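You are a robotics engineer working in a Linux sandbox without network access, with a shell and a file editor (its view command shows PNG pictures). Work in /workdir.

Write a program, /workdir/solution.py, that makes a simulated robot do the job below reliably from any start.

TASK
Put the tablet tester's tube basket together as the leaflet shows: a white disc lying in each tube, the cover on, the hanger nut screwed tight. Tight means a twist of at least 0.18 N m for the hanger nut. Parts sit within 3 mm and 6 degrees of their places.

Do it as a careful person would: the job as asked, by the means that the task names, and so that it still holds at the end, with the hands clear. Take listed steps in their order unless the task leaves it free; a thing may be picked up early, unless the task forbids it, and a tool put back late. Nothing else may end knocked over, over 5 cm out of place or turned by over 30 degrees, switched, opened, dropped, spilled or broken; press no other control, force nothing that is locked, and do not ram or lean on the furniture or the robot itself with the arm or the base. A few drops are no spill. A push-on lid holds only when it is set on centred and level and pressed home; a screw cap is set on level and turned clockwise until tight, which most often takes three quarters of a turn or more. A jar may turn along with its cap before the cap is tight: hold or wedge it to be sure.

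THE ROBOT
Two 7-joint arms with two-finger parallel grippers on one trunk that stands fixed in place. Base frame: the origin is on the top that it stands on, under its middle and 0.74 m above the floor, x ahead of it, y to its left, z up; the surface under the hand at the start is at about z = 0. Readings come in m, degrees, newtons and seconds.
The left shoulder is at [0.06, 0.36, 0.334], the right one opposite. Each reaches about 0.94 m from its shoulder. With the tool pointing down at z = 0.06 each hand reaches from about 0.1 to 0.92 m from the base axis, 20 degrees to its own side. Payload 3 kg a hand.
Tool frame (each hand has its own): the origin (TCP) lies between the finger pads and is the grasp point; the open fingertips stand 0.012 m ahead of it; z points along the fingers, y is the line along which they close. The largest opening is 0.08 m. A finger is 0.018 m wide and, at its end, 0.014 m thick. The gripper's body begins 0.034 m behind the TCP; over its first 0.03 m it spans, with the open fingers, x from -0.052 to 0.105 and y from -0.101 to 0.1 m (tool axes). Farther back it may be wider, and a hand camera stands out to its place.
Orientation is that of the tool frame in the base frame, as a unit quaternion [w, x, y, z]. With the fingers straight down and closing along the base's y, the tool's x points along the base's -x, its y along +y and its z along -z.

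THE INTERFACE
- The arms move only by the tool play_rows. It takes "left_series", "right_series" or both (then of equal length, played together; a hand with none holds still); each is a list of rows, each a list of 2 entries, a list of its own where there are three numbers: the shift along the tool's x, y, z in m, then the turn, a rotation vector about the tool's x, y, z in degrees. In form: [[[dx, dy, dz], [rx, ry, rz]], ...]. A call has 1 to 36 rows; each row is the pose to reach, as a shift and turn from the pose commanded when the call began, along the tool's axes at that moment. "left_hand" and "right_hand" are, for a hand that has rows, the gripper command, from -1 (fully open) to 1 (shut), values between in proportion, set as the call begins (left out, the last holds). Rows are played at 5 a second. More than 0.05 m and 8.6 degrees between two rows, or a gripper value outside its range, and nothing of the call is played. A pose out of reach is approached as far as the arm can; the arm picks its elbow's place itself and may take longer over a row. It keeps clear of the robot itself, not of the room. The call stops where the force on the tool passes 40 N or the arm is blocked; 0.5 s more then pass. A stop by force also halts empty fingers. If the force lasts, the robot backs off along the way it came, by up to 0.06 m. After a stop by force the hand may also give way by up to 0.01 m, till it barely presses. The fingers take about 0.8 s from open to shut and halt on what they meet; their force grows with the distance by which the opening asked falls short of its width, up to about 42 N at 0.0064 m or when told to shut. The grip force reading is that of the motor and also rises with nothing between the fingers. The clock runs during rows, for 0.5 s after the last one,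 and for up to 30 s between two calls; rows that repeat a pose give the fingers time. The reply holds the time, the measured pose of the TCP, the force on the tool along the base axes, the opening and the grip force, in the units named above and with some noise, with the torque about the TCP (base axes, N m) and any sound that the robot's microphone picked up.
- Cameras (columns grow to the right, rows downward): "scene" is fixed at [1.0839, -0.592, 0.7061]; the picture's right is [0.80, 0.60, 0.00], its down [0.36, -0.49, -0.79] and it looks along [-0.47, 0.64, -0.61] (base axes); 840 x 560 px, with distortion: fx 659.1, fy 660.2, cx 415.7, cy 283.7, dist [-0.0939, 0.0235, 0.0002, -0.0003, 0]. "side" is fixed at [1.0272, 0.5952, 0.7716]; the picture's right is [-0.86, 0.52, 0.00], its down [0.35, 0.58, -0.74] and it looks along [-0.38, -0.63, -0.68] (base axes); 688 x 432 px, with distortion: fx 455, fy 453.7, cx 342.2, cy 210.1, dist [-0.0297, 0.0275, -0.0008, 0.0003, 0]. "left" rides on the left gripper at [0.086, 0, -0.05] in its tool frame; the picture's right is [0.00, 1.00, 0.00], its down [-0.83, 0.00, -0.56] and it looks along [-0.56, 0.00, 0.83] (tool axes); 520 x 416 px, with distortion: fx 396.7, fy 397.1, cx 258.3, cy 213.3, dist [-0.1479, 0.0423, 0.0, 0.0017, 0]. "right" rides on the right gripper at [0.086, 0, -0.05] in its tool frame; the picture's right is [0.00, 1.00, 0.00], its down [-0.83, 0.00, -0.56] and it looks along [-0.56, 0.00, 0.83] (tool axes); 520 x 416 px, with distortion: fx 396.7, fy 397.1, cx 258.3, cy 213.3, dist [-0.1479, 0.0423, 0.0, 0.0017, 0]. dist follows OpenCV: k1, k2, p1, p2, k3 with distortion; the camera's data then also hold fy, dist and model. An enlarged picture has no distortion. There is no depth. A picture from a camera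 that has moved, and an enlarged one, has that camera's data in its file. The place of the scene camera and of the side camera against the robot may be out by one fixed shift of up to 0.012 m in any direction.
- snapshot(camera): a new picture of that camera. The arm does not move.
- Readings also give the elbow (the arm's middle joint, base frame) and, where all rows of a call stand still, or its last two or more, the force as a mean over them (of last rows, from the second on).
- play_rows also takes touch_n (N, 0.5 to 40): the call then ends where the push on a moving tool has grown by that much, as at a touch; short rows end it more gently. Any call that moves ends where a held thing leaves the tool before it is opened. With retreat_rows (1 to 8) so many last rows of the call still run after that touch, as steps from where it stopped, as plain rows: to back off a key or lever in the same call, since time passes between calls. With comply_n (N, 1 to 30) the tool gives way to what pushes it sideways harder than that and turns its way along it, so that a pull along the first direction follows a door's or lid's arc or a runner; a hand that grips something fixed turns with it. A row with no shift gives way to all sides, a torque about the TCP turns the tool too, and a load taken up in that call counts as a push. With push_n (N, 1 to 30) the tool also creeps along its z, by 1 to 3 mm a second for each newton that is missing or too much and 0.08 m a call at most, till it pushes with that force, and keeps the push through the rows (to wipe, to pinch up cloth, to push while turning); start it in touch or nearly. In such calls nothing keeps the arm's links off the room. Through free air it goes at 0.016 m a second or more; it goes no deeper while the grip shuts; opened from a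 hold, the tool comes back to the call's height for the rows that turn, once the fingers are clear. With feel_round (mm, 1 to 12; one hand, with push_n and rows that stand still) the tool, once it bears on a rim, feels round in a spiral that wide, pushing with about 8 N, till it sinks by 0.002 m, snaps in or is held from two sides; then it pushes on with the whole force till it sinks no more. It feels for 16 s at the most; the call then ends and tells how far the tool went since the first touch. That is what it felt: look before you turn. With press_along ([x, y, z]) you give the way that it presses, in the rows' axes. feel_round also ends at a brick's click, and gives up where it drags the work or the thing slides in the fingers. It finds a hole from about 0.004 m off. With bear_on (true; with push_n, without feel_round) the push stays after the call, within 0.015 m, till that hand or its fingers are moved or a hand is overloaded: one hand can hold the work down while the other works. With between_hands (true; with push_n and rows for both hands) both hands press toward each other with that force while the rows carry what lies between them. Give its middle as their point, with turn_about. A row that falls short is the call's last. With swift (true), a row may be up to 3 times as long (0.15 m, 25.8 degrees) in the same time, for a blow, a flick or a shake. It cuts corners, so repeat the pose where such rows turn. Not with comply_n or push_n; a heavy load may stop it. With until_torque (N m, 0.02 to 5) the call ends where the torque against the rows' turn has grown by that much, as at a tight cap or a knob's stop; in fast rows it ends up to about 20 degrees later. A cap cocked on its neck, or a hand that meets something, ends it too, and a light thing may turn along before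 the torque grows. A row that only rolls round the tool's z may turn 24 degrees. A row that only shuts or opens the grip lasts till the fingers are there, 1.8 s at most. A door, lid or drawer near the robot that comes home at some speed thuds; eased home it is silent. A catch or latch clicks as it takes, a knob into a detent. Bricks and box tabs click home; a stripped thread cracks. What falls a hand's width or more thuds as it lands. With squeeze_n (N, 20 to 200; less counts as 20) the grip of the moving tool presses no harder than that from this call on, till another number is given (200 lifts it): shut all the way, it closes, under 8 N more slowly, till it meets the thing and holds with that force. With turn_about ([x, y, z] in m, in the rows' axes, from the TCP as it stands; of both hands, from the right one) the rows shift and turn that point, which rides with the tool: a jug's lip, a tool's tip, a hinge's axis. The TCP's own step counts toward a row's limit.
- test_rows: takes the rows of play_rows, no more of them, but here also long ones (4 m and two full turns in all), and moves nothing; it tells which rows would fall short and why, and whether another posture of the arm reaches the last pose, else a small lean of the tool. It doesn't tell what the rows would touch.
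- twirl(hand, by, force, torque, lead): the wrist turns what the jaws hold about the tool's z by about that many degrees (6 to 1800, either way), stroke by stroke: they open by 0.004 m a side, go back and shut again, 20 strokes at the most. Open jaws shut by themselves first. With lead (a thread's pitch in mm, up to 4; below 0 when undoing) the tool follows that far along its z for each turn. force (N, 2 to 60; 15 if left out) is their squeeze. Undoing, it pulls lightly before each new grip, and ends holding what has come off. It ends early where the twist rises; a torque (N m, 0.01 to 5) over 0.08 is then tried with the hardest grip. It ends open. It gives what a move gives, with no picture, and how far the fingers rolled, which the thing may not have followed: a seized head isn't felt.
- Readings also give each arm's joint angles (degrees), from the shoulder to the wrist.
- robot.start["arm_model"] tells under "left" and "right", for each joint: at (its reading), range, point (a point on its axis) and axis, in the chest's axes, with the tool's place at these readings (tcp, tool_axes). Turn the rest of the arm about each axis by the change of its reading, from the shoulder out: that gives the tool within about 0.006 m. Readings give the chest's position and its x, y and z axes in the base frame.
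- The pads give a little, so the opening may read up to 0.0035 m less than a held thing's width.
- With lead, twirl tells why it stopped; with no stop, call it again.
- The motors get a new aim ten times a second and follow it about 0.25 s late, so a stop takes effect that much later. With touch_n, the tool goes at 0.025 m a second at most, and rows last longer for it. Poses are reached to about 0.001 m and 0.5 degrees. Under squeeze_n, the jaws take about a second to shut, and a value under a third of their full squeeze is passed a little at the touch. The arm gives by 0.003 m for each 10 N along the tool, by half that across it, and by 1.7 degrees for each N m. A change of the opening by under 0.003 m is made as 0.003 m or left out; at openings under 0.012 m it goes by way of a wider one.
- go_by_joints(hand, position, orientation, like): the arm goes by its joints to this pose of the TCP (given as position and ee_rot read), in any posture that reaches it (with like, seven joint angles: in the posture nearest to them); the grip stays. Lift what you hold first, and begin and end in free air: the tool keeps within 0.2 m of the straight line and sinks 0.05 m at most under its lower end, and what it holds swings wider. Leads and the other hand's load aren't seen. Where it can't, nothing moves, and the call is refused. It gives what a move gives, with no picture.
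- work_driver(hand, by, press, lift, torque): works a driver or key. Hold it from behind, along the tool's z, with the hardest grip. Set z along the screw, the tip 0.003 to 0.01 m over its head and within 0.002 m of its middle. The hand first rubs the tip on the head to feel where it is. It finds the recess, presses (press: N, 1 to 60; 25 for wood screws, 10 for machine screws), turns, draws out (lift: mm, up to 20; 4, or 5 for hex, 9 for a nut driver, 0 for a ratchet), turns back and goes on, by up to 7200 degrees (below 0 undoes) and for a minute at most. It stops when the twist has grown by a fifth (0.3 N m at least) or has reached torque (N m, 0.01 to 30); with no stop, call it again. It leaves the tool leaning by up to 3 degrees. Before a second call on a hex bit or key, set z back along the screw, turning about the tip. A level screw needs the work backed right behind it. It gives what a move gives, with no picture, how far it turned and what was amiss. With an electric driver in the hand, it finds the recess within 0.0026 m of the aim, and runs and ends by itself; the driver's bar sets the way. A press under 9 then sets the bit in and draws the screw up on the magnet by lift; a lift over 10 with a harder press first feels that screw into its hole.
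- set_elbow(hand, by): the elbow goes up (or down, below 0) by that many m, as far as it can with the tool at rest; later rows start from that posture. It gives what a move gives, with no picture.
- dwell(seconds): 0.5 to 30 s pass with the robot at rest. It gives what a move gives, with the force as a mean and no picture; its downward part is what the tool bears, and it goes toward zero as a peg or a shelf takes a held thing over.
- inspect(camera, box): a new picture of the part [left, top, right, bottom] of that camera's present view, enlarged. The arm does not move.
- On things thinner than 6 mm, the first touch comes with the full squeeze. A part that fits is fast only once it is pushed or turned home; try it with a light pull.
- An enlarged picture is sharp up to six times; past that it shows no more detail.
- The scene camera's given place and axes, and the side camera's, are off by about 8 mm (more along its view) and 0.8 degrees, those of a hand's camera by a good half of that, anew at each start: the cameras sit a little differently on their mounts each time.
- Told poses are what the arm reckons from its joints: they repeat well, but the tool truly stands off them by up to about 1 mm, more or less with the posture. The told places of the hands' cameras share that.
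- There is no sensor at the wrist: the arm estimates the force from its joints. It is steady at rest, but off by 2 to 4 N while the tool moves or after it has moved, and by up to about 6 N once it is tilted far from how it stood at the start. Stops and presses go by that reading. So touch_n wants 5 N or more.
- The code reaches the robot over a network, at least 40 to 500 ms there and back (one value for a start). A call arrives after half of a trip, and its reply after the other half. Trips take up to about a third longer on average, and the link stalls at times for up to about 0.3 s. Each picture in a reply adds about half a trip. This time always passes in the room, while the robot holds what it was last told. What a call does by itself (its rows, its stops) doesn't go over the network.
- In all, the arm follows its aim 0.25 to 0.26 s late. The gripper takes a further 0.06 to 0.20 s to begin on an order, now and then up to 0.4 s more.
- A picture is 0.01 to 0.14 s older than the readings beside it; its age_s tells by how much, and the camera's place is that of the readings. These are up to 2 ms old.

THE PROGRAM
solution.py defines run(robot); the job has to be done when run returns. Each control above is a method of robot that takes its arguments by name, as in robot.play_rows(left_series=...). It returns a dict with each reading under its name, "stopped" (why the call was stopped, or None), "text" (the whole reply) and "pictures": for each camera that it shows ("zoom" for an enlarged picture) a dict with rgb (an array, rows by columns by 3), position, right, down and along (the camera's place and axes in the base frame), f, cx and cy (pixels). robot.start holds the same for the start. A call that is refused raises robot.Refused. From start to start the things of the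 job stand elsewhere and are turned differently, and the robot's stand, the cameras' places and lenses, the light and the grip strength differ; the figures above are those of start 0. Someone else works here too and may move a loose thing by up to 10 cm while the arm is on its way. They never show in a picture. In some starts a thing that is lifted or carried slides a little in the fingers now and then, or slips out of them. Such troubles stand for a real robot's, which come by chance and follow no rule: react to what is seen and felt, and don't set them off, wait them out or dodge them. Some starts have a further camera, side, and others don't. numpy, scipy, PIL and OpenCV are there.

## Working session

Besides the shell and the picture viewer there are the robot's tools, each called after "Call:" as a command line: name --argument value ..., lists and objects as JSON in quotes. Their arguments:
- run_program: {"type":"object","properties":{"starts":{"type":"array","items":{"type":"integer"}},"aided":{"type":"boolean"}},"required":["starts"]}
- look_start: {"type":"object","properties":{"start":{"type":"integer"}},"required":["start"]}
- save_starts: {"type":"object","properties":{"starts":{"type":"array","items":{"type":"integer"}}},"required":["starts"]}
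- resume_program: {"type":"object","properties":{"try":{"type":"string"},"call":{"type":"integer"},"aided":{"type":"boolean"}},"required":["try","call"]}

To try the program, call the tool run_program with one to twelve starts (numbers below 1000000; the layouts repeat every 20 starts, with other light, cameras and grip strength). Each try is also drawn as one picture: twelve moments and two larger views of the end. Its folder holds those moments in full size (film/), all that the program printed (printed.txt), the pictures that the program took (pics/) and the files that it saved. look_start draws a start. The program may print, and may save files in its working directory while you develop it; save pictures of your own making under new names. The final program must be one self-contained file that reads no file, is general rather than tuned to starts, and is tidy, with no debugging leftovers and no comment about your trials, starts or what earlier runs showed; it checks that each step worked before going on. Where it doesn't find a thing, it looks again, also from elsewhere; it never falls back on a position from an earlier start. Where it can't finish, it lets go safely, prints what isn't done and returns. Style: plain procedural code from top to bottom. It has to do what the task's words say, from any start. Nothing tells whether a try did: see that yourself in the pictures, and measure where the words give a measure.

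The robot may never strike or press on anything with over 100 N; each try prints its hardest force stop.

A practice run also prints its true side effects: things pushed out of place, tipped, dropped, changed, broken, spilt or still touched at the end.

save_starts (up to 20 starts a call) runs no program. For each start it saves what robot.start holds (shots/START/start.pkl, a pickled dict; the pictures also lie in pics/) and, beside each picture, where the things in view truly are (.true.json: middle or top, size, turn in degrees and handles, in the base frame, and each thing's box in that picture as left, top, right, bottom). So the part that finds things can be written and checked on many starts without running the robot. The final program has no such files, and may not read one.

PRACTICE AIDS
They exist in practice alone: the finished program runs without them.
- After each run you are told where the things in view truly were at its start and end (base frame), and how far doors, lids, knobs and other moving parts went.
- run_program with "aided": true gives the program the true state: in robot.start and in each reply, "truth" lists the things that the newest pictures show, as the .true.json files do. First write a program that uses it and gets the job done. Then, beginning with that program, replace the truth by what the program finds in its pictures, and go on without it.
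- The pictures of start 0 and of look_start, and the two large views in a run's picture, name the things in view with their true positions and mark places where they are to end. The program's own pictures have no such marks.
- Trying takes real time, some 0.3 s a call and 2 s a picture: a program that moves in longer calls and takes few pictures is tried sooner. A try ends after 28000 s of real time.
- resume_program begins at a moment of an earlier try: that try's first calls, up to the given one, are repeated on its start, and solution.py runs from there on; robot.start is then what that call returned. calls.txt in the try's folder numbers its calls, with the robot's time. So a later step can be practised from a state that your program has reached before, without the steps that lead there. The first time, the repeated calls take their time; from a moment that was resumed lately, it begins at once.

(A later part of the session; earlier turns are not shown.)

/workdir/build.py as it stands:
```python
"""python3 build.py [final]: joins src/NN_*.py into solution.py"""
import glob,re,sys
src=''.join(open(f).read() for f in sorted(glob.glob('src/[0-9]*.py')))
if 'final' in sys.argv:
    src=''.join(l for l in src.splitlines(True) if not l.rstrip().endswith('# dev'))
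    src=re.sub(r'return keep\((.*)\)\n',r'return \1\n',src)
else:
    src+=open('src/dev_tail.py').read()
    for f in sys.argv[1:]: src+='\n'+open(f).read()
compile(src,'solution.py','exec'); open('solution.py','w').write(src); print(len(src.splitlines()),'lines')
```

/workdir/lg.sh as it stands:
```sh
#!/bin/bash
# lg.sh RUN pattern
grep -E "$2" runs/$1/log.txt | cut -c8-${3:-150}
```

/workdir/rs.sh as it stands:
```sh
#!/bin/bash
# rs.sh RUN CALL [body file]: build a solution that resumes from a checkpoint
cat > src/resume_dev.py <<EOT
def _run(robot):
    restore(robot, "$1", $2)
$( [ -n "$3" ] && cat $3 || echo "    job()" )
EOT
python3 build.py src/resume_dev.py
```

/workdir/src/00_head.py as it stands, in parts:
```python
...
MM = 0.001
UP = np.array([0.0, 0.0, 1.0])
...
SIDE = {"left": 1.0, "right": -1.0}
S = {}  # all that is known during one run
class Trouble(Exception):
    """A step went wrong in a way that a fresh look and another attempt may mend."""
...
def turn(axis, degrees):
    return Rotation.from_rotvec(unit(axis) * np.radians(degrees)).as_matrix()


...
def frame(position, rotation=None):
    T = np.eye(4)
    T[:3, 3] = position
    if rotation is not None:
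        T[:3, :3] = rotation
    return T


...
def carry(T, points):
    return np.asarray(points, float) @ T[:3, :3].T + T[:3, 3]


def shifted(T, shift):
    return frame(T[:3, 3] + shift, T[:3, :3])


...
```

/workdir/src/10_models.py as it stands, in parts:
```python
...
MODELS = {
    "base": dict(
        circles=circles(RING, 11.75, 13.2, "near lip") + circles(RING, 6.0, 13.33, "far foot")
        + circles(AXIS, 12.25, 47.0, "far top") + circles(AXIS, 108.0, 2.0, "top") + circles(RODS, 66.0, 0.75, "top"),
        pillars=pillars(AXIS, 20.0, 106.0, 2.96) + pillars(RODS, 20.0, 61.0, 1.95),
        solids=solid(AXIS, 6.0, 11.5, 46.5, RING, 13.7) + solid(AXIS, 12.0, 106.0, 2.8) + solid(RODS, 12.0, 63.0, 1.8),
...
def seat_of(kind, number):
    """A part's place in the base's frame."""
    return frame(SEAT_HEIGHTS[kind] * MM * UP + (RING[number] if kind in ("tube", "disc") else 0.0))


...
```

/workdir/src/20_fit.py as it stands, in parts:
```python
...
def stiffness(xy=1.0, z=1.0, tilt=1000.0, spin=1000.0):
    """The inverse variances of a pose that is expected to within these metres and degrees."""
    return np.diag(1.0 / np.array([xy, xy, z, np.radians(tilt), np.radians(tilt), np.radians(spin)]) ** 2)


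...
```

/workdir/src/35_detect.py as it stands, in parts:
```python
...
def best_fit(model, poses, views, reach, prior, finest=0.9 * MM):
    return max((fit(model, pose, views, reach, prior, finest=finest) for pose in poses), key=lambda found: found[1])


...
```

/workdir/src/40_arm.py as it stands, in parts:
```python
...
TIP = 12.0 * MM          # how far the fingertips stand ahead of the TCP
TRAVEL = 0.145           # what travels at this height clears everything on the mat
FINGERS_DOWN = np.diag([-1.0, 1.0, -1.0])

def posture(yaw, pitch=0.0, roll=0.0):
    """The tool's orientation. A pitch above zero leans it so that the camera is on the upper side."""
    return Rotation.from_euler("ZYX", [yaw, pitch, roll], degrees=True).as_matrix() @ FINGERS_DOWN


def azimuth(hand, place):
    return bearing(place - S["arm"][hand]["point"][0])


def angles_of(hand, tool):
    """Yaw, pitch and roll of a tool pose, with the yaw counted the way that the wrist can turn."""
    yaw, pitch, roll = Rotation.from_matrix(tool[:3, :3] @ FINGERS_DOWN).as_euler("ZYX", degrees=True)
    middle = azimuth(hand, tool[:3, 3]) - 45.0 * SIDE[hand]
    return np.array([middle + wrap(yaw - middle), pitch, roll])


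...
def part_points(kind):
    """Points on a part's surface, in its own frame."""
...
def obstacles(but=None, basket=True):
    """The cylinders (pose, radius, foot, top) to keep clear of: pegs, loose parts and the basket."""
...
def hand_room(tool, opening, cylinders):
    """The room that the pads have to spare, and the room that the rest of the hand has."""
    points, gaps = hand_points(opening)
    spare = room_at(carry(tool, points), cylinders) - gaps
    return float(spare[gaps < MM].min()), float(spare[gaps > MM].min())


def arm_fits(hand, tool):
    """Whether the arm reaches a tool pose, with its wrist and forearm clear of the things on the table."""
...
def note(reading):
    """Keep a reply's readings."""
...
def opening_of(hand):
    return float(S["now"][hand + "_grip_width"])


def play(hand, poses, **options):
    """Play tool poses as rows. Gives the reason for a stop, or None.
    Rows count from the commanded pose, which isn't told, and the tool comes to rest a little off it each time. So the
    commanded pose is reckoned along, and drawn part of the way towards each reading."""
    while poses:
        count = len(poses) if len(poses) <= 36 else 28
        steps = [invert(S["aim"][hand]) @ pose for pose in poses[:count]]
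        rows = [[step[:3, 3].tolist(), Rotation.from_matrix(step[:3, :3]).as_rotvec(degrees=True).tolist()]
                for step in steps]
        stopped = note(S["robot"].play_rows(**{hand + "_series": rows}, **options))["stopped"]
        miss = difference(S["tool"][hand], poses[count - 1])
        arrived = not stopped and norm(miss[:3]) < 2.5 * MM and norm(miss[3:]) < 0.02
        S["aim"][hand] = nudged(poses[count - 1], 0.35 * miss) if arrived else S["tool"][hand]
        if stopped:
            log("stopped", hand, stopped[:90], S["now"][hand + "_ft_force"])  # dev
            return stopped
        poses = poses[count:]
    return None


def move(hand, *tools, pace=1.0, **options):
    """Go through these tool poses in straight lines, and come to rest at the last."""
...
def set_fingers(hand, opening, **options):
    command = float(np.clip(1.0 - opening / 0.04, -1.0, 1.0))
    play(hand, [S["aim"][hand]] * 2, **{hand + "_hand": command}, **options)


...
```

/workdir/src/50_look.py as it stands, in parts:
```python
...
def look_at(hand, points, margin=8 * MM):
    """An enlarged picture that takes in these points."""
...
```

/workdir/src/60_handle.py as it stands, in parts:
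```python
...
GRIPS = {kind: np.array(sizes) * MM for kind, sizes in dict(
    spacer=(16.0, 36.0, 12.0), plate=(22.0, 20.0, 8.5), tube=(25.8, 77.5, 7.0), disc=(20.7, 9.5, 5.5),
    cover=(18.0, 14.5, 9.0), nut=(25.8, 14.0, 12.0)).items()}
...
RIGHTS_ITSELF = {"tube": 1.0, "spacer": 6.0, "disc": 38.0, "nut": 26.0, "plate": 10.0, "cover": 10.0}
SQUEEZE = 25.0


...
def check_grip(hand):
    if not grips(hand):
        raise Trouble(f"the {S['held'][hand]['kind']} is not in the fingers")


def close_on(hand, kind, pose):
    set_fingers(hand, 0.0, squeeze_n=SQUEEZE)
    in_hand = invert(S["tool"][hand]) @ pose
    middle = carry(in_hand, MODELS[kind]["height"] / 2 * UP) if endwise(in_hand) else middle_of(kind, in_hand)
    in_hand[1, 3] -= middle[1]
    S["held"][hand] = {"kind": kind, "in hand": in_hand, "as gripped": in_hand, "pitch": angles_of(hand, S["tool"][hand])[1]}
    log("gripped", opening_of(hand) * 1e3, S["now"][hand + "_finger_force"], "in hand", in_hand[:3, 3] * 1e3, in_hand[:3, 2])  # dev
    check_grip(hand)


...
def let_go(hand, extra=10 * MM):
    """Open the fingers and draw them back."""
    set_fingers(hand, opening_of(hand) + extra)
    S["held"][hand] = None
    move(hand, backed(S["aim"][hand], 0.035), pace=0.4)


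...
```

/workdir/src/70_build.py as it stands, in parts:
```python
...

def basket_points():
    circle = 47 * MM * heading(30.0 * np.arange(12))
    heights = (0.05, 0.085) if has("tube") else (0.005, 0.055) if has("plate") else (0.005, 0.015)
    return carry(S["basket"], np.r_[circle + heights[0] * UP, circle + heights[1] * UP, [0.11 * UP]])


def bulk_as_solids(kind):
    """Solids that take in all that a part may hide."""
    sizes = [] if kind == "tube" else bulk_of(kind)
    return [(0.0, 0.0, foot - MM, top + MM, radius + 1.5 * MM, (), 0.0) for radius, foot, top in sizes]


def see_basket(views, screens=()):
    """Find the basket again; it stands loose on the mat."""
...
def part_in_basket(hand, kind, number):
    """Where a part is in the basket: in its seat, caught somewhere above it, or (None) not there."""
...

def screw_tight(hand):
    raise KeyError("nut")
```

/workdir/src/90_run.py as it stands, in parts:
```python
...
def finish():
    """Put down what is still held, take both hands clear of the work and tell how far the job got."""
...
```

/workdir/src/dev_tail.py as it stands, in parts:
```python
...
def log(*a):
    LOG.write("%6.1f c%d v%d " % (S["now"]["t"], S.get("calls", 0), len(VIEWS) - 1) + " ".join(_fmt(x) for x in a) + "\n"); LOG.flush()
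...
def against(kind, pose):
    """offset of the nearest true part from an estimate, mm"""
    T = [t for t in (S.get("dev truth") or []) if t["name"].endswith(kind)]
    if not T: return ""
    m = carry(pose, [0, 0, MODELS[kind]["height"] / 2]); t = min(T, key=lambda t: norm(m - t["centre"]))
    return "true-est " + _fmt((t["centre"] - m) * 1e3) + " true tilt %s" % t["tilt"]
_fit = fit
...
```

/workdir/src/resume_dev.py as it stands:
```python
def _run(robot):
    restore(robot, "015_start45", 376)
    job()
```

View /workdir/v/a.png

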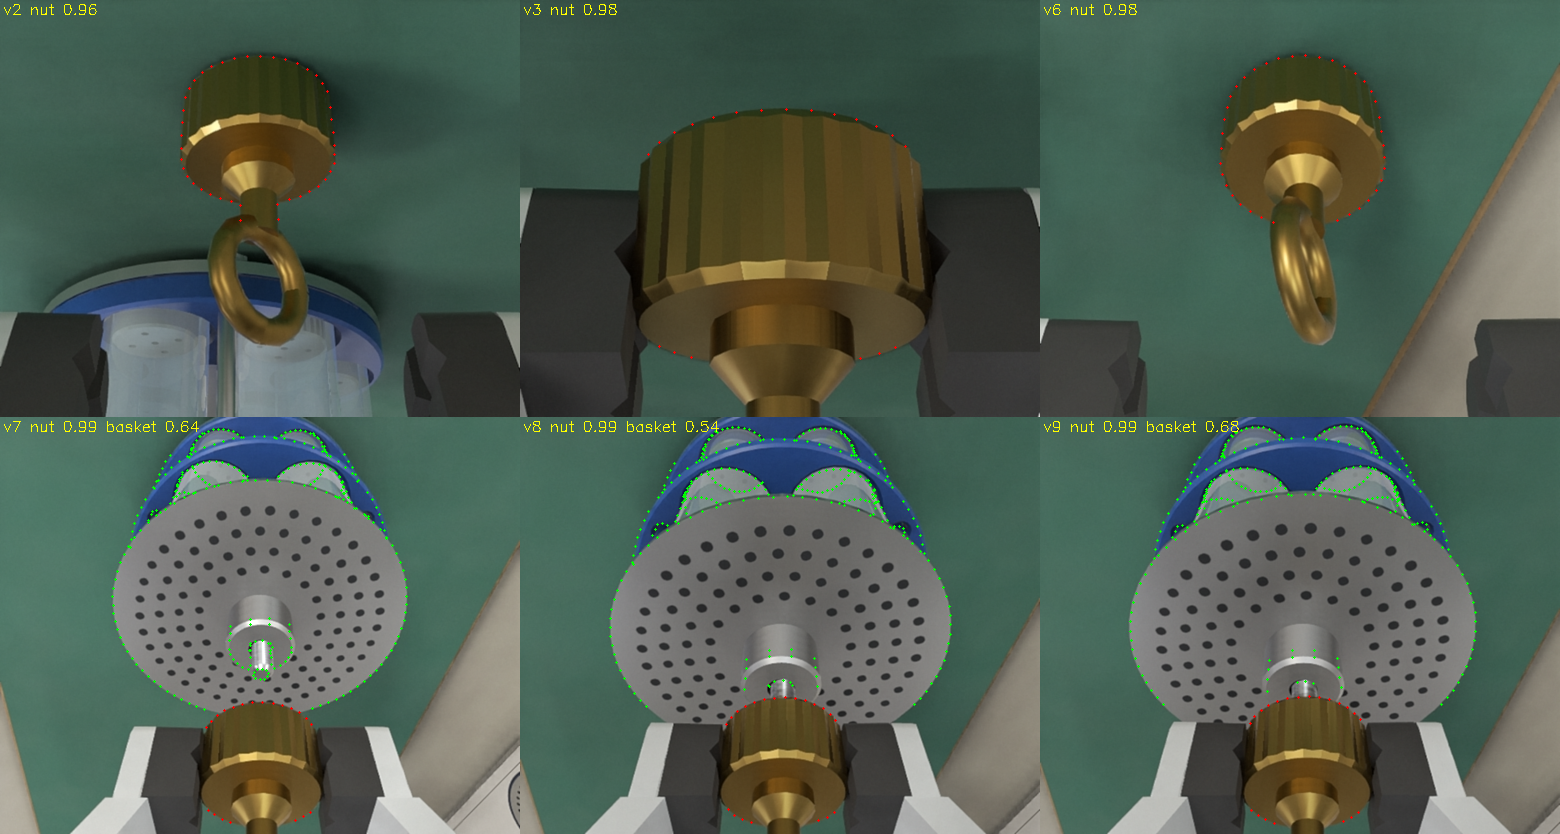

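```bash
cd /workdir && cat > src/b1.txt <<'EOF'
    hand = "right"
    def state(tag):
        v = look_at(hand, np.r_[basket_points(), carry(S["basket"], [[0, 0, 0.13]])], 3 * MM)
        T = {t["name"]: t for t in S["dev truth"]}
        log("STATE", tag, [(n, T[n]["centre"], T[n]["yaw"], T[n]["tilt"]) for n in ("hanger nut", "basket base", "basket cover") if n in T], "tool z", S["tool"][hand][2, 3] * 1e3, "yaw", angles_of(hand, S["tool"][hand])[0], S["now"]["right_ft_force"], S["now"]["right_wrist_torque"], S["now"]["right_grip_width"] * 1e3, S["now"]["right_joint angles"][6])
    state("start")
    for k in range(6):
        note(robot.twirl(hand=hand, by=540, force=15, torque=0.25, lead=1.0))
        state(k)
EOF
./rs.sh 017_start45 411 src/b1.txt
```

```text
1946 lines
```

Call:
resume_program --try "017_start45" --call 411 --aided true

```text
start 45: the program ran to its end; ended at 912 s after 13 calls; force stops 0; side effects: none; picture: runs/018_start45/film.png
truly, at the start (base frame, m): basket base middle [0.579, -0.011, 0.063], turned 7.0 degrees; basket spacer middle [0.656, 0.009, 0.027], turned -165.0 degrees; basket guide plate middle [0.684, 0.175, 0.019], turned 138.0 degrees; basket tube middle [0.703, -0.26, 0.048], turned 16.0 degrees; basket disc middle [0.598, 0.356, 0.014], turned -89.0 degrees; basket tube middle [0.664, -0.116, 0.048], turned 90.0 degrees; basket disc middle [0.646, 0.08, 0.014], turned -53.0 degrees; basket tube middle [0.461, -0.031, 0.048], turned -18.0 degrees; basket disc middle [0.72, 0.3, 0.014], turned 145.0 degrees; basket tube middle [0.462, -0.32, 0.048], turned 98.0 degrees; basket disc middle [0.63, 0.27, 0.014], turned -86.0 degrees; basket tube middle [0.564, -0.106, 0.048], turned -62.0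 degrees; basket disc middle [0.503, 0.082, 0.014], turned 101.0 degrees; basket tube middle [0.704, 0.043, 0.048], turned -136.0 degrees; basket disc middle [0.488, 0.38, 0.014], turned -146.0 degrees; basket cover middle [0.464, 0.267, 0.016], turned 67.0 degrees
truly, at the end (base frame, m): basket base middle [0.581, -0.017, 0.063], turned 21.0 degrees; basket guide plate middle [0.581, -0.017, 0.068], turned 142.0 degrees; basket tube middle [0.605, -0.037, 0.054], turned 82.0 degrees; basket disc middle [0.556, 0.002, 0.02], turned -80.0 degrees; basket tube middle [0.61, -0.006, 0.054], turned 81.0 degrees; basket disc middle [0.585, 0.014, 0.02], turned -31.0 degrees; basket tube middle [0.585, 0.013, 0.054], turned 49.0 degrees; basket disc middle [0.577, -0.048, 0.02], turned 167.0 degrees; basket tube middle [0.552, -0.029, 0.054], turned 105.0 degrees; basket disc middle [0.609, -0.006, 0.02], turned -94.0 degrees; basket tube middle [0.557, 0.002, 0.054], turned -86.0 degrees; basket tube middle [0.576, -0.048, 0.054], turned -129.0 degrees; basket disc middle [0.605, -0.036, 0.02], turned -127.0 degrees; basket cover middle [0.581, -0.018, 0.1], turned 88.0 degrees; hanger nut middle [0.581, -0.017, 0.129], turned 111.0 degrees; basket kit board middle [0.585, 0.025, 0.01], turned 90.0 degrees
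```

```bash
cd /workdir && ./lg.sh 018_start45 "." 700 | sed 's/hanger //; s/basket //g'; tail -14 runs/018_start45/calls.txt | tr '\n' ';'
```

```text
c412 v0 STATE start [[nut [0.58 -0.01 0.14] 116.00 0] [base [0.58 -0.01 0.06] 8.00 0] [cover [0.58 -0.01 0.10] 74.00 0]] tool z 126.80 yaw 97.18 [0.10 0.60 -0.20] [-0.11 -0.08 0.04] 24.80 -50.50
c413 v0    reply twirl fingers rolled: 540.0 / strokes: 4
c414 v1 STATE 0 [[base [0.58 -0.01 0.06] 2.00 0] [cover [0.58 -0.01 0.10] 69.00 0]] tool z 125.40 yaw -83.33 [-0.40 0.00 0.10] [0.00 -0.17 -0.02] 38.90 111.20
c415 v1    reply twirl fingers rolled: 540.0 / strokes: 4
c416 v2 STATE 1 [[base [0.58 -0.01 0.06] -4.00 0] [cover [0.58 -0.01 0.10] 62.00 0]] tool z 124.30 yaw -83.57 [0.50 -0.30 0.60] [0.09 -0.03 -0.12] 38.90 111.10
c417 v2    reply twirl fingers rolled: 540.0 / strokes: 4
c418 v3 STATE 2 [[nut [0.58 -0.01 0.13] -69.00 0] [base [0.58 -0.01 0.06] -11.00 0] [cover [0.58 -0.01 0.10] 56.00 0]] tool z 122.80 yaw -83.70 [-0.60 0.80 1.00] [-0.12 -0.12 -0.05] 38.90 111.00
c419 v3    reply twirl fingers rolled: 540.0 / strokes: 4
c420 v4 STATE 3 [[base [0.58 -0.02 0.06] -23.00 0] [cover [0.58 -0.02 0.10] 43.00 0]] tool z 121.20 yaw -84.18 [0.20 0.00 -0.90] [0.00 0.03 -0.13] 38.90 111.10
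c421 v4    reply twirl fingers rolled: 540.0 / strokes: 4
c422 v5 STATE 4 [[base [0.58 -0.01 0.06] -165.00 0] [cover [0.58 -0.01 0.10] -99.00 0]] tool z 120.50 yaw -84.26 [-0.20 1.00 0.20] [-0.06 -0.05 -0.08] 38.90 111.30
c423 v5    reply twirl fingers rolled: 540.0 / strokes: 4
c424 v6 STATE 5 [[nut [0.58 -0.02 0.13] 111.00 0] [base [0.58 -0.02 0.06] 21.00 0] [cover [0.58 -0.02 0.10] 88.00 0]] tool z 119.80 yaw -84.56 [0.30 0.50 1.00] [0.09 -0.10 -0.03] 38.90 111.30
c424 v6 cpu 0.25
411 679.1 s play_rows;412 679.1 s inspect;413 709.6 s twirl;414 709.7 s inspect;415 750.0 s twirl;416 750.1 s inspect;417 789.9 s twirl;418 789.9 s inspect;419 830.3 s twirl;420 830.4 s inspect;421 870.8 s twirl;422 870.9 s inspect;423 912.1 s twirl;424 912.1 s inspect;
```

```bash
cd /workdir; cat > src/b1.txt <<'EOF'
    hand = "right"
    def state(tag):
        v = look_at(hand, np.r_[basket_points(), carry(S["basket"], [[0, 0, 0.13]])], 3 * MM)
        T = {t["name"]: t for t in S["dev truth"]}
        log("STATE", tag, [(n[7:], (np.array(T[n]["centre"]) * 1e3).astype(int), T[n]["yaw"]) for n in ("hanger nut", "basket base") if n in T], "z", S["tool"][hand][2, 3] * 1e3, "yaw", angles_of(hand, S["tool"][hand])[0], S["now"]["right_ft_force"], S["now"]["right_wrist_torque"], S["now"]["right_grip_width"] * 1e3)
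    note(robot.dwell(seconds=0.5)); S["aim"] = dict(S["tool"]); S["held"][hand] = None
    state("start")
    move(hand, frame(S["aim"][hand][:3, 3], posture(150.0)))
    set_fingers(hand, 0.0, squeeze_n=40)
    state("shut")
    for k in range(12):
        rows = [[[0, 0, 0], [0, 0, 4.0 * min(i + 1, 5)]] for i in range(7)]
        note(robot.play_rows(right_series=rows, push_n=20, bear_on=True))
        state(k)
    for k in range(3):
        note(robot.dwell(seconds=1.0)); state("dwell")
EOF
./rs.sh 017_start45 411 src/b1.txt
```

```text
1953 lines
```

Call:
resume_program --try "018_start45" --call 420 --aided true

```text
start 45: the program ran to its end; ended at 872 s after 36 calls; force stops 0; side effects: wb hanger is still touched; picture: runs/019_start45/film.png
truly, at the start (base frame, m): basket base middle [0.579, -0.011, 0.063], turned 7.0 degrees; basket spacer middle [0.656, 0.009, 0.027], turned -165.0 degrees; basket guide plate middle [0.684, 0.175, 0.019], turned 138.0 degrees; basket tube middle [0.703, -0.26, 0.048], turned 16.0 degrees; basket disc middle [0.598, 0.356, 0.014], turned -89.0 degrees; basket tube middle [0.664, -0.116, 0.048], turned 90.0 degrees; basket disc middle [0.646, 0.08, 0.014], turned -53.0 degrees; basket tube middle [0.461, -0.031, 0.048], turned -18.0 degrees; basket disc middle [0.72, 0.3, 0.014], turned 145.0 degrees; basket tube middle [0.462, -0.32, 0.048], turned 98.0 degrees; basket disc middle [0.63, 0.27, 0.014], turned -86.0 degrees; basket tube middle [0.564, -0.106, 0.048], turned -62.0 degrees; basket disc middle [0.503, 0.082, 0.014], turned 101.0 degrees; basket tube middle [0.704, 0.043, 0.048], turned -136.0 degrees; basket disc middle [0.488, 0.38, 0.014], turned -146.0 degrees; basket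 cover middle [0.464, 0.267, 0.016], turned 67.0 degrees
truly, at the end (base frame, m): basket base middle [0.585, -0.019, 0.063], turned -80.0 degrees; basket guide plate middle [0.585, -0.019, 0.068], turned 40.0 degrees; basket tube middle [0.561, -0.039, 0.054], turned -19.0 degrees; basket disc middle [0.608, 0.001, 0.02], turned 179.0 degrees; basket tube middle [0.59, -0.05, 0.054], turned -20.0 degrees; basket disc middle [0.614, -0.029, 0.02], turned -133.0 degrees; basket tube middle [0.614, -0.03, 0.054], turned -52.0 degrees; basket tube middle [0.579, 0.011, 0.054], turned 4.0 degrees; basket disc middle [0.59, -0.05, 0.02], turned 165.0 degrees; basket tube middle [0.608, 0.001, 0.054], turned 173.0 degrees; basket disc middle [0.579, 0.011, 0.02], turned 35.0 degrees; basket tube middle [0.555, -0.009, 0.054], turned 129.0 degrees; basket disc middle [0.561, -0.04, 0.02], turned 132.0 degrees; basket cover middle [0.584, -0.019, 0.1], turned -13.0 degrees; hanger nut middle [0.585, -0.019, 0.129], turned -40.0 degrees; basket kit board middle [0.585, 0.025, 0.01], turned 90.0 degrees
```

```bash
cd /workdir && ./lg.sh 019_start45 "." 260 | sed -E 's/\.00//g; s/^c[0-9]+ v[0-9]+ //'
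```

```text
STATE start [[base [580 -16 63] -23]] z 121.40 yaw -84.17 [0.20 0.10 -1] [-0.01 0 -0.14] 38.90
STATE shut [[nut [580 -16 129] 111] [base [580 -16 63] -23]] z 121.30 yaw 150.18 [-1.40 -0.60 -1.20] [-0.01 -0.21 -0.20] 24.80
STATE 0 [[nut [581 -16 129] 90] [base [581 -16 63] -23]] z 121.20 yaw 129.86 [-4.20 -5.60 19.60] [-0.05 0.10 -0.13] 24.80
STATE 1 [[nut [581 -15 129] 71] [base [581 -15 63] -23]] z 121 yaw 110.19 [-6.50 -4 20.20] [0.01 0.08 0.01] 24.80
STATE 2 [[nut [582 -15 129] 51] [base [581 -15 63] -24]] z 121.30 yaw 90.31 [-4.90 -4.80 20.70] [-0.11 -0.04 0.06] 24.80
STATE 3 [[nut [581 -14 129] 33] [base [581 -14 63] -25]] z 120.50 yaw 70.68 [-4.40 -3.50 19.40] [0.05 0.26 0.36] 25.20
STATE 4 [[base [582 -13 63] -28]] z 120.60 yaw 50.35 [-3.30 -0.20 18.70] [-0.02 0.18 -0.03] 25.20
STATE 5 [[nut [584 -13 129] 18] [base [584 -13 63] -31]] z 120.50 yaw 30.59 [-1.10 -1.30 20] [-0.02 -0.04 0.49] 24.80
STATE 6 [[base [584 -14 63] -42]] z 120.50 yaw 10.92 [0.20 -0.40 21.10] [-0.24 0.13 0.31] 24.80
STATE 7 [[base [584 -15 63] -48]] z 120.40 yaw -9.79 [3.10 0.80 20.30] [-0.21 -0.14 0.07] 25.20
STATE 8 [[base [583 -13 63] -53]] z 120.30 yaw -29.31 [-1.40 -1 21.30] [0.09 -0.04 0.24] 24.80
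STATE 9 [[base [584 -12 63] -62]] z 120 yaw -49.50 [0.70 4.50 22.50] [-0.15 -0.14 0.27] 25.20
STATE 10 [[base [586 -14 63] -67]] z 120 yaw -69.56 [2.80 8.40 21.10] [0.19 -0.31 0.03] 24.80
STATE 11 [[base [585 -19 63] -79]] z 120.20 yaw -89.25 [5.50 2.60 20.10] [-0.35 -0.05 0.23] 24.80
STATE dwell [[base [585 -19 63] -79]] z 120.20 yaw -89.70 [5.20 2.50 20.20] [-0.34 -0.03 -0.04] 24.80
STATE dwell [[base [585 -19 63] -80]] z 120.20 yaw -89.84 [4.70 2.20 20.30] [-0.31 -0.08 -0.12] 24.80
STATE dwell [[base [585 -19 63] -80]] z 120.20 yaw -89.91 [4.60 2.10 20.40] [-0.31 -0.06 -0.14] 24.80
cpu 0.38
```

```bash
cd /workdir; cat > src/b1.txt <<'EOF'
    hand = "right"
    def state(tag):
        v = look_at(hand, np.r_[basket_points(), carry(S["basket"], [[0, 0, 0.13]])], 3 * MM)
        T = {t["name"]: t for t in S["dev truth"]}
        log("STATE", tag, [(n[7:], (np.array(T[n]["centre"]) * 1e3).astype(int), T[n]["yaw"]) for n in ("hanger nut", "basket base") if n in T], S["tool"][hand][:3, 3] * 1e3, "yaw", angles_of(hand, S["tool"][hand])[0], S["now"]["right_ft_force"], S["now"]["right_wrist_torque"][2], S["now"]["right_grip_width"] * 1e3)
        return v
    def spin(total, step, **o):
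        rows = [[[0, 0, 0], [0, 0, float(a)]] for a in np.r_[0, 0, np.arange(step, total + 0.1, step)]]
        note(robot.play_rows(right_series=rows, **o)); S["aim"][hand] = S["tool"][hand]
        return S["now"]["stopped"]
    state("start")
    stops = 0
    for k in range(14):
        stopped = spin(240 if k else 120, 12, push_n=20, until_torque=0.3) if not stops else spin(45, 3, push_n=20, until_torque=0.3)
        state(k); stops += bool(stopped)
        set_fingers(hand, 0.036); S["held"][hand] = None
        move(hand, frame(S["aim"][hand][:3, 3], posture(199.0)), pace=1.3)
        v = state("open"); see_basket([v], [(bulk_as_solids("nut"), S["basket"] @ seat_of("nut", 0))])
        if stops == 3: break
        move(hand, frame(np.r_[S["basket"][:2, 3], S["aim"][hand][2, 3]], posture(199.0)))
        set_fingers(hand, 0.0, squeeze_n=40)
    move(hand, shifted(S["aim"][hand], 0.06 * UP))
    for t in (0.3, 0.2, 0.1, 0.05):
        a = angles_of(hand, S["tool"][hand])[0]; r = spin(120, 12, until_torque=t); log("free air", t, bool(r), a - angles_of(hand, S["tool"][hand])[0])
        move(hand, frame(S["aim"][hand][:3, 3], posture(199.0)), pace=1.3)
EOF
./rs.sh 017_start45 411 src/b1.txt
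```

```text
1962 lines
```

Call:
resume_program --try "017_start45" --call 411 --aided true

```text
start 45: the program ran to its end; ended at 913 s after 100 calls; force stops 0; side effects: wb hanger is still touched; picture: runs/020_start45/film.png
truly, at the start (base frame, m): basket base middle [0.579, -0.011, 0.063], turned 7.0 degrees; basket spacer middle [0.656, 0.009, 0.027], turned -165.0 degrees; basket guide plate middle [0.684, 0.175, 0.019], turned 138.0 degrees; basket tube middle [0.703, -0.26, 0.048], turned 16.0 degrees; basket disc middle [0.598, 0.356, 0.014], turned -89.0 degrees; basket tube middle [0.664, -0.116, 0.048], turned 90.0 degrees; basket disc middle [0.646, 0.08, 0.014], turned -53.0 degrees; basket tube middle [0.461, -0.031, 0.048], turned -18.0 degrees; basket disc middle [0.72, 0.3, 0.014], turned 145.0 degrees; basket tube middle [0.462, -0.32, 0.048], turned 98.0 degrees; basket disc middle [0.63, 0.27, 0.014], turned -86.0 degrees; basket tube middle [0.564, -0.106, 0.048], turned -62.0 degrees; basket disc middle [0.503, 0.082, 0.014], turned 101.0 degrees; basket tube middle [0.704, 0.043, 0.048], turned -136.0 degrees; basket disc middle [0.488, 0.38, 0.014], turned -146.0 degrees; basket cover middle [0.464, 0.267, 0.016], turned 67.0 degrees
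truly, at the end (base frame, m): basket base middle [0.583, -0.014, 0.063], turned 8.0 degrees; basket spacer middle [0.583, -0.014, 0.04], turned -112.0 degrees; basket guide plate middle [0.583, -0.013, 0.068], turned 128.0 degrees; basket tube middle [0.602, -0.038, 0.054], turned 69.0 degrees; basket disc middle [0.564, 0.01, 0.02], turned -93.0 degrees; basket tube middle [0.614, -0.009, 0.054], turned 68.0 degrees; basket disc middle [0.594, 0.014, 0.02], turned -45.0 degrees; basket tube middle [0.595, 0.015, 0.054], turned 36.0 degrees; basket disc middle [0.572, -0.043, 0.02], turned 154.0 degrees; basket disc middle [0.614, -0.01, 0.02], turned -107.0 degrees; basket tube middle [0.564, 0.011, 0.054], turned -99.0 degrees; basket tube middle [0.572, -0.042, 0.054], turned -143.0 degrees; basket disc middle [0.603, -0.038, 0.02], turned -140.0 degrees; basket cover middle [0.584, -0.013, 0.1], turned 75.0 degrees; hanger nut middle [0.582, -0.015, 0.184], turned -149.0 degrees; basket kit board middle [0.586, 0.025, 0.01], turned 90.0 degrees
06 * UP))
    ~~~~^^^^^^^^^^^^^^^^^^^^^^^^^^^^^^^^^^^^^^^^^^
  File "solution.py", line 962, in move
    raise Trouble(f"the {hand} arm {'was stopped' if stopped else 'fell short'} on its way")
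<run_path>.Trouble: the right arm fell short on its way
```

```bash
cd /workdir && ./lg.sh 020_start45 "STATE|reply|free" 330 | sed -E 's/\.00//g; s/^c[0-9]+ v[0-9]+ //; s/([0-9]\.[0-9])0/\1/g' | cut -c1-230 | awk '!/reply/ || !seen[substr($0,1,20)]++ || 1' | head -44 | sed -E 's/reply play_rows//' | cut -c1-200
```

```text
STATE start [[nut [580 -11 135] 116] [base [580 -11 63] 8]] [579.6 -11.7 126.8] yaw 97.18 [0.1 0.6 -0.2] 0.04 24.8
STATE 0 [[base [580 -11 63] 8]] [580.1 -11.3 126.4] yaw -22.83 [-4.7 -3.3 18.8] -0.19 24.8
STATE open [[nut [580 -11 135] -149] [base [580 -11 63] 8]] [581.4 -11.1 122.8] yaw 199.02 [-2.5 -2.2 12] -0.12 35.9
STATE 1 [[base [580 -11 63] 8]] [580 -11 121.8] yaw -40.79 [-3.3 0 21] -0.2 24.8
STATE open [[nut [580 -11 135] -149] [base [580 -11 63] 8]] [580.7 -10.5 122.7] yaw 198.77 [-0.3 -1.6 20.8] -0.26 35.9
STATE 2 [[base [580 -11 63] 8]] [580.4 -10.8 121.9] yaw -41.04 [-2.3 -1.3 18] -0.09 24.8
STATE open [[nut [580 -10 135] -149] [base [580 -11 63] 8]] [580.8 -10.4 122.4] yaw 198.63 [0.4 -1.4 21.8] -0.03 35.9
STATE 3 [[base [581 -11 63] 8]] [580.8 -10.6 122] yaw -40.9 [-3 -1.8 21.2] -0.13 24.8
STATE open [[nut [581 -11 135] -149] [base [581 -11 63] 8]] [581.2 -10.5 122.4] yaw 198.97 [0.3 -0.8 21.1] -0.18 35.9
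STATE 4 [[base [581 -11 63] 8]] [580.8 -11 121.9] yaw -41.15 [-5.3 1.1 20.6] -0.2 24.8
STATE open [[nut [581 -11 135] -149] [base [581 -11 63] 8]] [581 -11 122.4] yaw 198.83 [-2.3 0.4 22.3] -0.16 35.9
STATE 5 [[base [581 -11 63] 8]] [581.4 -11.2 121.8] yaw -40.89 [-3.6 0.8 22.1] -0.24 24.8
STATE open [[nut [581 -11 135] -149] [base [581 -11 63] 8]] [581.7 -11.2 122.4] yaw 198.6 [-0.5 0 22.2] -0.08 35.9
STATE 6 [[base [582 -12 63] 7]] [581.7 -11.6 122] yaw -40.59 [-0.5 1.8 17.6] 0.1 24.8
STATE open [[nut [581 -12 135] -149] [base [582 -12 63] 7]] [581.6 -11.6 122.5] yaw 198.55 [-0.7 1.3 21.7] -0.16 35.9
STATE 7 [[base [582 -12 63] 7]] [581.9 -11.8 121.9] yaw -41.03 [-2.4 0.2 19] -0.11 24.8
STATE open [[nut [582 -12 135] -149] [base [582 -12 63] 7]] [582.3 -12 122.4] yaw 198.58 [-2.3 0.7 21.3] -0.16 35.9
STATE 8 [[base [582 -12 63] 7]] [582.6 -12.4 121.9] yaw -40.99 [-2.7 0.6 20.4] -0.16 24.8
STATE open [[nut [582 -12 135] -149] [base [582 -12 63] 8]] [582.6 -12.3 122.4] yaw 198.74 [-0.6 -0.1 21.9] -0.02 35.9
STATE 9 [[base [582 -12 63] 7]] [582.4 -12.6 121.8] yaw -40.96 [-3.4 0.4 21.3] -0.26 24.8
STATE open [[nut [582 -12 135] -149] [base [582 -13 63] 8]] [582.4 -12.5 122.6] yaw 198.98 [-2.1 -1.3 21.5] -0.13 35.9
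STATE 10 [[base [583 -13 63] 8]] [582.7 -12.8 121.9] yaw -40.87 [-1.2 1.6 17.8] -0.14 24.8
STATE open [[nut [583 -12 135] -149] [base [583 -13 63] 8]] [583 -13.1 122.5] yaw 198.64 [-1.2 0.7 21.8] -0.25 35.9
STATE 11 [[base [583 -13 63] 8]] [583.4 -13.2 121.9] yaw -40.79 [-1 0.5 21.2] -0.16 24.8
STATE open [[nut [583 -13 135] -149] [base [583 -13 63] 8]] [583.2 -13.2 122.5] yaw 198.92 [-2.7 0.7 22.6] -0.16 35.9
STATE 12 [[base [583 -13 63] 8]] [583.5 -13.5 121.8] yaw -40.91 [-1.3 -0.1 21.5] -0.08 24.8
STATE open [[nut [583 -13 135] -149] [base [583 -13 63] 8]] [583.3 -13.5 122.5] yaw 198.79 [-0.7 0.6 21.6] -0.04 35.9
STATE 13 [[base [583 -13 63] 8]] [583.4 -13.7 121.9] yaw -40.82 [0.5 1.6 20] -0.16 24.8
STATE open [[nut [583 -13 135] -149] [base [583 -14 63] 8]] [583.2 -13.7 122.3] yaw 198.94 [-1.6 0.6 22.3] -0.06 35.9
```

```bash
cd /workdir; python3 - <<'EOF'
p='src/70_build.py'
s=open(p).read()
a=s.index('def screw_tight')
s=s[:a]+'''def stroke(hand, degrees, step):
    """Turn the gripped nut clockwise, bearing down on it so that the basket can't turn along.
    Gives whether the twist ended the stroke."""
    start = S["aim"][hand]
    poses = [start @ frame([0, 0, 0], turn(UP, angle)) for angle in np.r_[0.0, 0.0, np.arange(step, degrees + 0.1, step)]]
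    stopped = play(hand, poses, push_n=BEARING, until_torque=TWIST)
    log("stroke", bool(stopped), angles_of(hand, start)[0] - angles_of(hand, S["tool"][hand])[0], S["tool"][hand][:3, 3] * 1e3, S["now"][hand + "_ft_force"], S["now"][hand + "_wrist_torque"][2], opening_of(hand) * 1e3)  # dev
    S["aim"][hand] = shifted(S["tool"][hand], -ARM_GIVE * S["now"][hand + "_ft_force"])
    play(hand, [S["tool"][hand]] * 3)
    check_grip(hand)
    return stopped is not None and "torque" in stopped


def stroke_range(hand):
    """The tool's yaws between which it can turn the nut, the greater first."""
    place = S["aim"][hand][:3, 3]
    middle = azimuth(hand, place) - 45.0 * SIDE[hand]
    runs = [[]]
    for yaw in middle + np.arange(120.0, -121.0, -12.0):
        tool = frame(place, posture(yaw))
        if hand_room(tool, 0.04, obstacles(basket=False))[1] > 5 * MM and arm_fits(hand, tool):
            runs[-1].append(yaw)
        else:
            runs.append([])
    best = max(runs, key=len)
    if len(best) < 4:
        raise Trouble(f"the {hand} hand has no room to turn the nut")
    return best[0], best[-1]


def grip_nut_anew(hand, yaw):
    """Let go of the nut on its post, turn back and grip it again, centred by the camera. Gives how far it is over its seat."""
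    grip_height = GRIPS["nut"][1] - GRIPS["nut"][2] + TIP
    height = (S["tool"][hand] @ S["held"][hand]["in hand"])[2, 3]
    set_fingers(hand, GRIPS["nut"][0] + 12 * MM)
    S["held"][hand] = None
    over_nut = lambda rise: frame(np.r_[S["basket"][:2, 3], height + grip_height + rise], posture(yaw))
    move(hand, frame(over_nut(4 * MM)[:3, 3], S["aim"][hand][:3, :3]))
    move(hand, over_nut(4 * MM), pace=1.3)
    pose = frame(np.r_[S["basket"][:2, 3], height])
    view = look_at(hand, np.r_[basket_points(), carry(pose, part_points("nut"))], 3 * MM)
    see_basket([view], [(bulk_as_solids("nut"), pose)])
    poses = [frame(np.r_[S["basket"][:2, 3], height + rise * MM]) for rise in (0, -3, 3)]
    pose, support = best_fit(MODELS["nut"], poses, [view], 2.0 * MM, stiffness(0.3 * MM, 2 * MM, 0.2, 1.0), 0.35 * MM)
    log("nut on post", support, (pose[2, 3] - height) * 1e3, "rise", (pose[2, 3] - S["basket"][2, 3]) * 1e3 - 98, against("nut", pose), against("base", S["basket"]), [t["yaw"] for t in S.get("dev truth") or [] if t["name"][-3:] in ("ase", "nut")], S["now"][hand + "_ft_force"])  # dev
    if support < 0.5:
        raise Trouble("the nut is not on its post")
    height = pose[2, 3]
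    move(hand, over_nut(0.0), pace=0.4, touch_n=8.0)
    close_on(hand, "nut", pose, HARD_SQUEEZE)
    return height - (S["basket"] @ seat_of("nut", 0))[2, 3]


def screw_tight(hand):
    """Screw down the nut, which the hand holds on the post, until two strokes running have ended at the twist."""
    first, last = stroke_range(hand)
    set_fingers(hand, 0.0, squeeze_n=HARD_SQUEEZE)
    tight = stroke(hand, angles_of(hand, S["aim"][hand])[0] - last, 12.0)
    for _ in range(int(4000 / (first - last))):
        rise = grip_nut_anew(hand, first)
        if tight and stroke(hand, 45.0, 3.0):
            let_go(hand)
            if rise > 1.5 * MM:
                raise Trouble("the nut jams above its seat")
            return
        tight = stroke(hand, angles_of(hand, S["aim"][hand])[0] - last, 12.0)
    let_go(hand)
    raise Trouble("the nut does not get tight")
'''
s=s.replace('''

def basket_points():''','''BEARING = 20.0       # N, with which the basket is held down while its nut is turned
TWIST = 0.3          # N m, well over the 0.18 that make the nut tight


def basket_points():''',1)
open(p,'w').write(s)
def sub(path, old, new, count=1):
    s=open(path).read(); assert s.count(old)>=1, (path, old[:60]); open(path,'w').write(s.replace(old,new,count))
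sub('src/60_handle.py','SQUEEZE = 25.0\n','SQUEEZE, HARD_SQUEEZE = 25.0, 40.0\n')
sub('src/60_handle.py','''def close_on(hand, kind, pose):
    set_fingers(hand, 0.0, squeeze_n=SQUEEZE)''','''def close_on(hand, kind, pose, squeeze=SQUEEZE):
    set_fingers(hand, 0.0, squeeze_n=squeeze)''')
sub('src/40_arm.py','FINGERS_DOWN =','ARM_GIVE = np.array([0.15, 0.15, 0.3]) * MM  # for each newton, with the fingers down\nFINGERS_DOWN =')
sub('src/40_arm.py','stopped[:90]','stopped[:130]')
EOF
cat > src/b1.txt <<'EOF'
    hand = "right"
    screw_tight(hand)
    S["fitted"].append(("nut", 0))
    pose = part_in_basket(hand, "nut", 0)
    for t in (0.3, 0.2, 0.1, 0.05):
        move(hand, frame(S["aim"][hand][:3, 3], posture(199.0)), pace=1.3)
        r = play(hand, [S["aim"][hand] @ frame([0, 0, 0], turn(UP, a)) for a in range(0, 170, 12)], until_torque=t); log("free air", t, bool(r), 199 - angles_of(hand, S["tool"][hand])[0])
    finish()
EOF
./rs.sh 017_start45 411 src/b1.txt
```

```text
2014 lines
```

Call:
resume_program --try "017_start45" --call 411 --aided true

```text
start 45: the program ran to its end; ended at 809 s after 55 calls; force stops 0; side effects: none; picture: runs/021_start45/film.png
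truly, at the start (base frame, m): basket base middle [0.579, -0.011, 0.063], turned 7.0 degrees; basket spacer middle [0.656, 0.009, 0.027], turned -165.0 degrees; basket guide plate middle [0.684, 0.175, 0.019], turned 138.0 degrees; basket tube middle [0.703, -0.26, 0.048], turned 16.0 degrees; basket disc middle [0.598, 0.356, 0.014], turned -89.0 degrees; basket tube middle [0.664, -0.116, 0.048], turned 90.0 degrees; basket disc middle [0.646, 0.08, 0.014], turned -53.0 degrees; basket tube middle [0.461, -0.031, 0.048], turned -18.0 degrees; basket disc middle [0.72, 0.3, 0.014], turned 145.0 degrees; basket tube middle [0.462, -0.32, 0.048], turned 98.0 degrees; basket disc middle [0.63, 0.27, 0.014], turned -86.0 degrees; basket tube middle [0.564, -0.106, 0.048], turned -62.0 degrees; basket disc middle [0.503, 0.082, 0.014], turned 101.0 degrees; basket tube middle [0.704, 0.043, 0.048], turned -136.0 degrees; basket disc middle [0.488, 0.38, 0.014], turned -146.0 degrees; basket cover middle [0.464, 0.267, 0.016], turned 67.0 degrees
truly, at the end (base frame, m): basket base middle [0.586, -0.005, 0.063], turned 1.0 degrees; basket spacer middle [0.585, -0.005, 0.04], turned -119.0 degrees; basket guide plate middle [0.585, -0.005, 0.068], turned 120.0 degrees; basket tube middle [0.601, -0.032, 0.054], turned 62.0 degrees; basket disc middle [0.57, 0.021, 0.02], turned -101.0 degrees; basket tube middle [0.617, -0.005, 0.054], turned 61.0 degrees; basket disc middle [0.601, 0.021, 0.02], turned -53.0 degrees; basket tube middle [0.601, 0.021, 0.054], turned 28.0 degrees; basket disc middle [0.571, -0.032, 0.02], turned 146.0 degrees; basket disc middle [0.617, -0.006, 0.02], turned -114.0 degrees; basket tube middle [0.57, 0.021, 0.054], turned -107.0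 degrees; basket tube middle [0.571, -0.032, 0.054], turned -150.0 degrees; basket disc middle [0.602, -0.032, 0.02], turned -148.0 degrees; basket cover middle [0.586, -0.006, 0.1], turned 68.0 degrees; hanger nut middle [0.586, -0.005, 0.131], turned -26.0 degrees; basket kit board middle [0.585, 0.025, 0.01], turned 90.0 degrees
et([view], [(bulk_as_solids("nut"), pose)])
    ~~~~~~~~~~^^^^^^^^^^^^^^^^^^^^^^^^^^^^^^^^^^^^^^^^^
  File "solution.py", line 1524, in see_basket
    raise Trouble("the basket is not where it was")
<run_path>.Trouble: the basket is not where it was
```

```bash
cd /workdir && ./lg.sh 021_start45 "stroke|reply|free|nut on|basket |check" 330 | grep -v File | sed -E 's/\.00//g; s/^c[0-9]+ //; s/([0-9]\.[0-9])0/\1/g; s/true tilt//g; s/true-est//g' | cut -c1-150 | head -30; python3 dv.py 021_start45 0 3 -1 best
```

```text
v-1 stroke False 131.91 [580 -11.2 126.2] [-4.4 -2.7 18] 0.1 24.8
v0 basket 0.67 change [0.46 -0.27 0.09 0.01 -0 0.21]
v0 nut on post 0.96 0.2 rise 5.59  [-0.16 0.52 0.39]  0  [-0.2 0.55 -0.02]  0 [8 -17] [0 0.3 1.5]
v0 stroke False 240 [581 -11.2 125.6] [-5.1 -2 19.6] -0.11 25.2
v1 basket 0.66 change [0.44 0.41 0.02 0.01 -0 -0.01]
v1 nut on post 0.95 0.58 rise 4.85  [-0.61 0.15 0.11]  0  [-0.65 0.15 -0.04]  0 [8 101] [-0.6 -0.7 0]
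v1 stroke False 239.64 [581 -9.6 124.7] [-3.9 0.4 18] -0.14 24.8
v2 basket 0.67 change [1.13 1.21 -0.09 0 0.01 -1.28]
v2 nut on post 0.94 0.08 rise 4.22  [-0.71 -0.18 -0.17]  0  [-0.79 -0.07 0.05]  0 [6 -140] [0.6 -0.5 0.6]
v2 stroke False 239.86 [582.3 -8.7 124.1] [-4.7 1.3 18.2] -0.18 24.8
v3 basket 0.69 change [1.2 0.95 -0.02 0.01 0.01 -1.61]
v3 nut on post 0.95 -0.26 rise 3.48  [-0.89 -0.05 0.59]  0  [-0.99 -0.02 0.07]  0 [5 -21] [0.9 0.1 0.9]
v3 stroke False 240 [583.7 -7.6 122.2] [-5.5 0 20.1] -0.2 24.8
v4 basket 0.64 change [0.97 0.33 -0.01 0.01 0.01 -0.01]
v4 nut on post 0.94 1.28 rise 2.86  [-0.9 0.58 0.21]  0  [-0.96 0.66 0.08]  0 [5 94] [0.6 -0.5 -0.7]
v4 stroke False 240.18 [584.4 -7.7 123] [-5.5 -3.1 21.2] -0.16 24.4
v5 basket 0.64 change [0.37 0.28 -0.04 0.01 0.01 -0.25]
v5 nut on post 0.94 0.76 rise 2.36  [-0.22 0.31 -0.25]  0  [-0.33 0.36 0.11]  0 [4 -146] [0.8 0.6 -1.1]
v5 stroke False 239.39 [585.4 -5.8 122.3] [-3.9 2.7 18.8] -0.13 24.4
v6 basket 0.33 change [1.65 0.32 -0.01 -0.01 0 0.06]
se Trouble("the basket is not where it was")
th>.Trouble: the basket is not where it was
```

View /workdir/v/a.png

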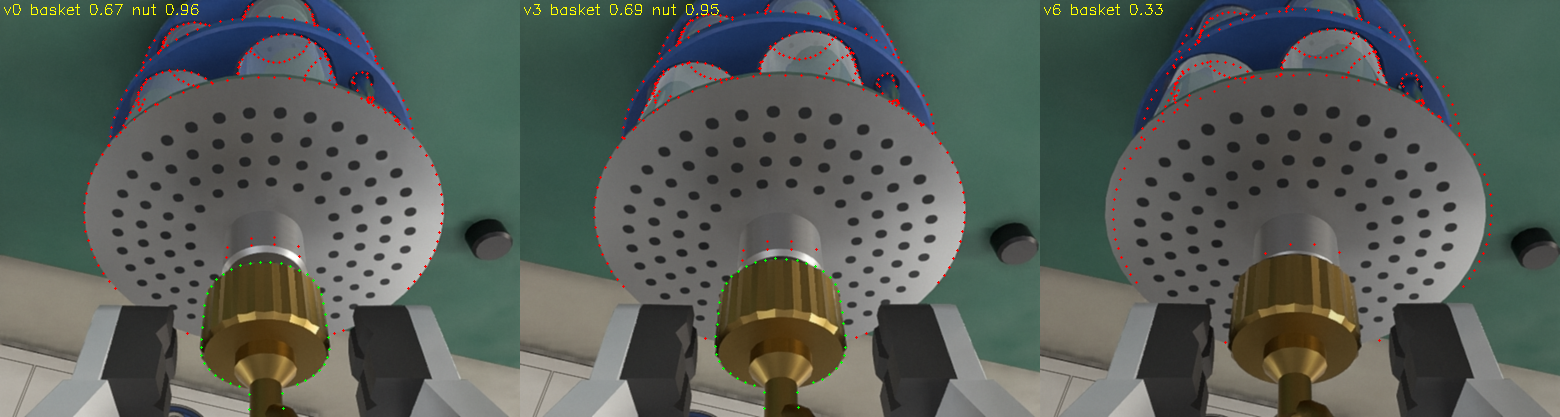

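```bash
cd /workdir && python3 - <<'EOF'
def sub(path, old, new, count=1):
    s=open(path).read(); assert s.count(old)>=1, (path, old[:60]); open(path,'w').write(s.replace(old,new,count))
p='src/70_build.py'
sub(p,'np.arange(120.0, -121.0, -12.0)','np.arange(132.0, -133.0, -12.0)')
sub(p,'''def grip_nut_anew(hand, yaw):
    """Let go of the nut on its post, turn back and grip it again, centred by the camera. Gives how far it is over its seat."""''','''def grip_nut_anew(hand, axis, yaw):
    """Let go of the nut on its post, turn back and grip it again. The tool keeps to one axis, so that the jaws centre
    the loose basket on it. Gives how far the nut is over its seat."""''')
sub(p,'over_nut = lambda rise: frame(np.r_[S["basket"][:2, 3], height','over_nut = lambda rise: frame(np.r_[axis, height')
sub(p,'''    pose = frame(np.r_[S["basket"][:2, 3], height])
    view''','''    pose, S["basket"][:2, 3] = frame(np.r_[axis, height]), axis
    view''')
sub(p,'''    first, last = stroke_range(hand)
''','''    (first, last), axis = stroke_range(hand), S["aim"][hand][:2, 3]
''')
sub(p,'grip_nut_anew(hand, first)','grip_nut_anew(hand, axis, first)')
EOF
./rs.sh 017_start45 411 src/b1.txt
```

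```text
2015 lines
```

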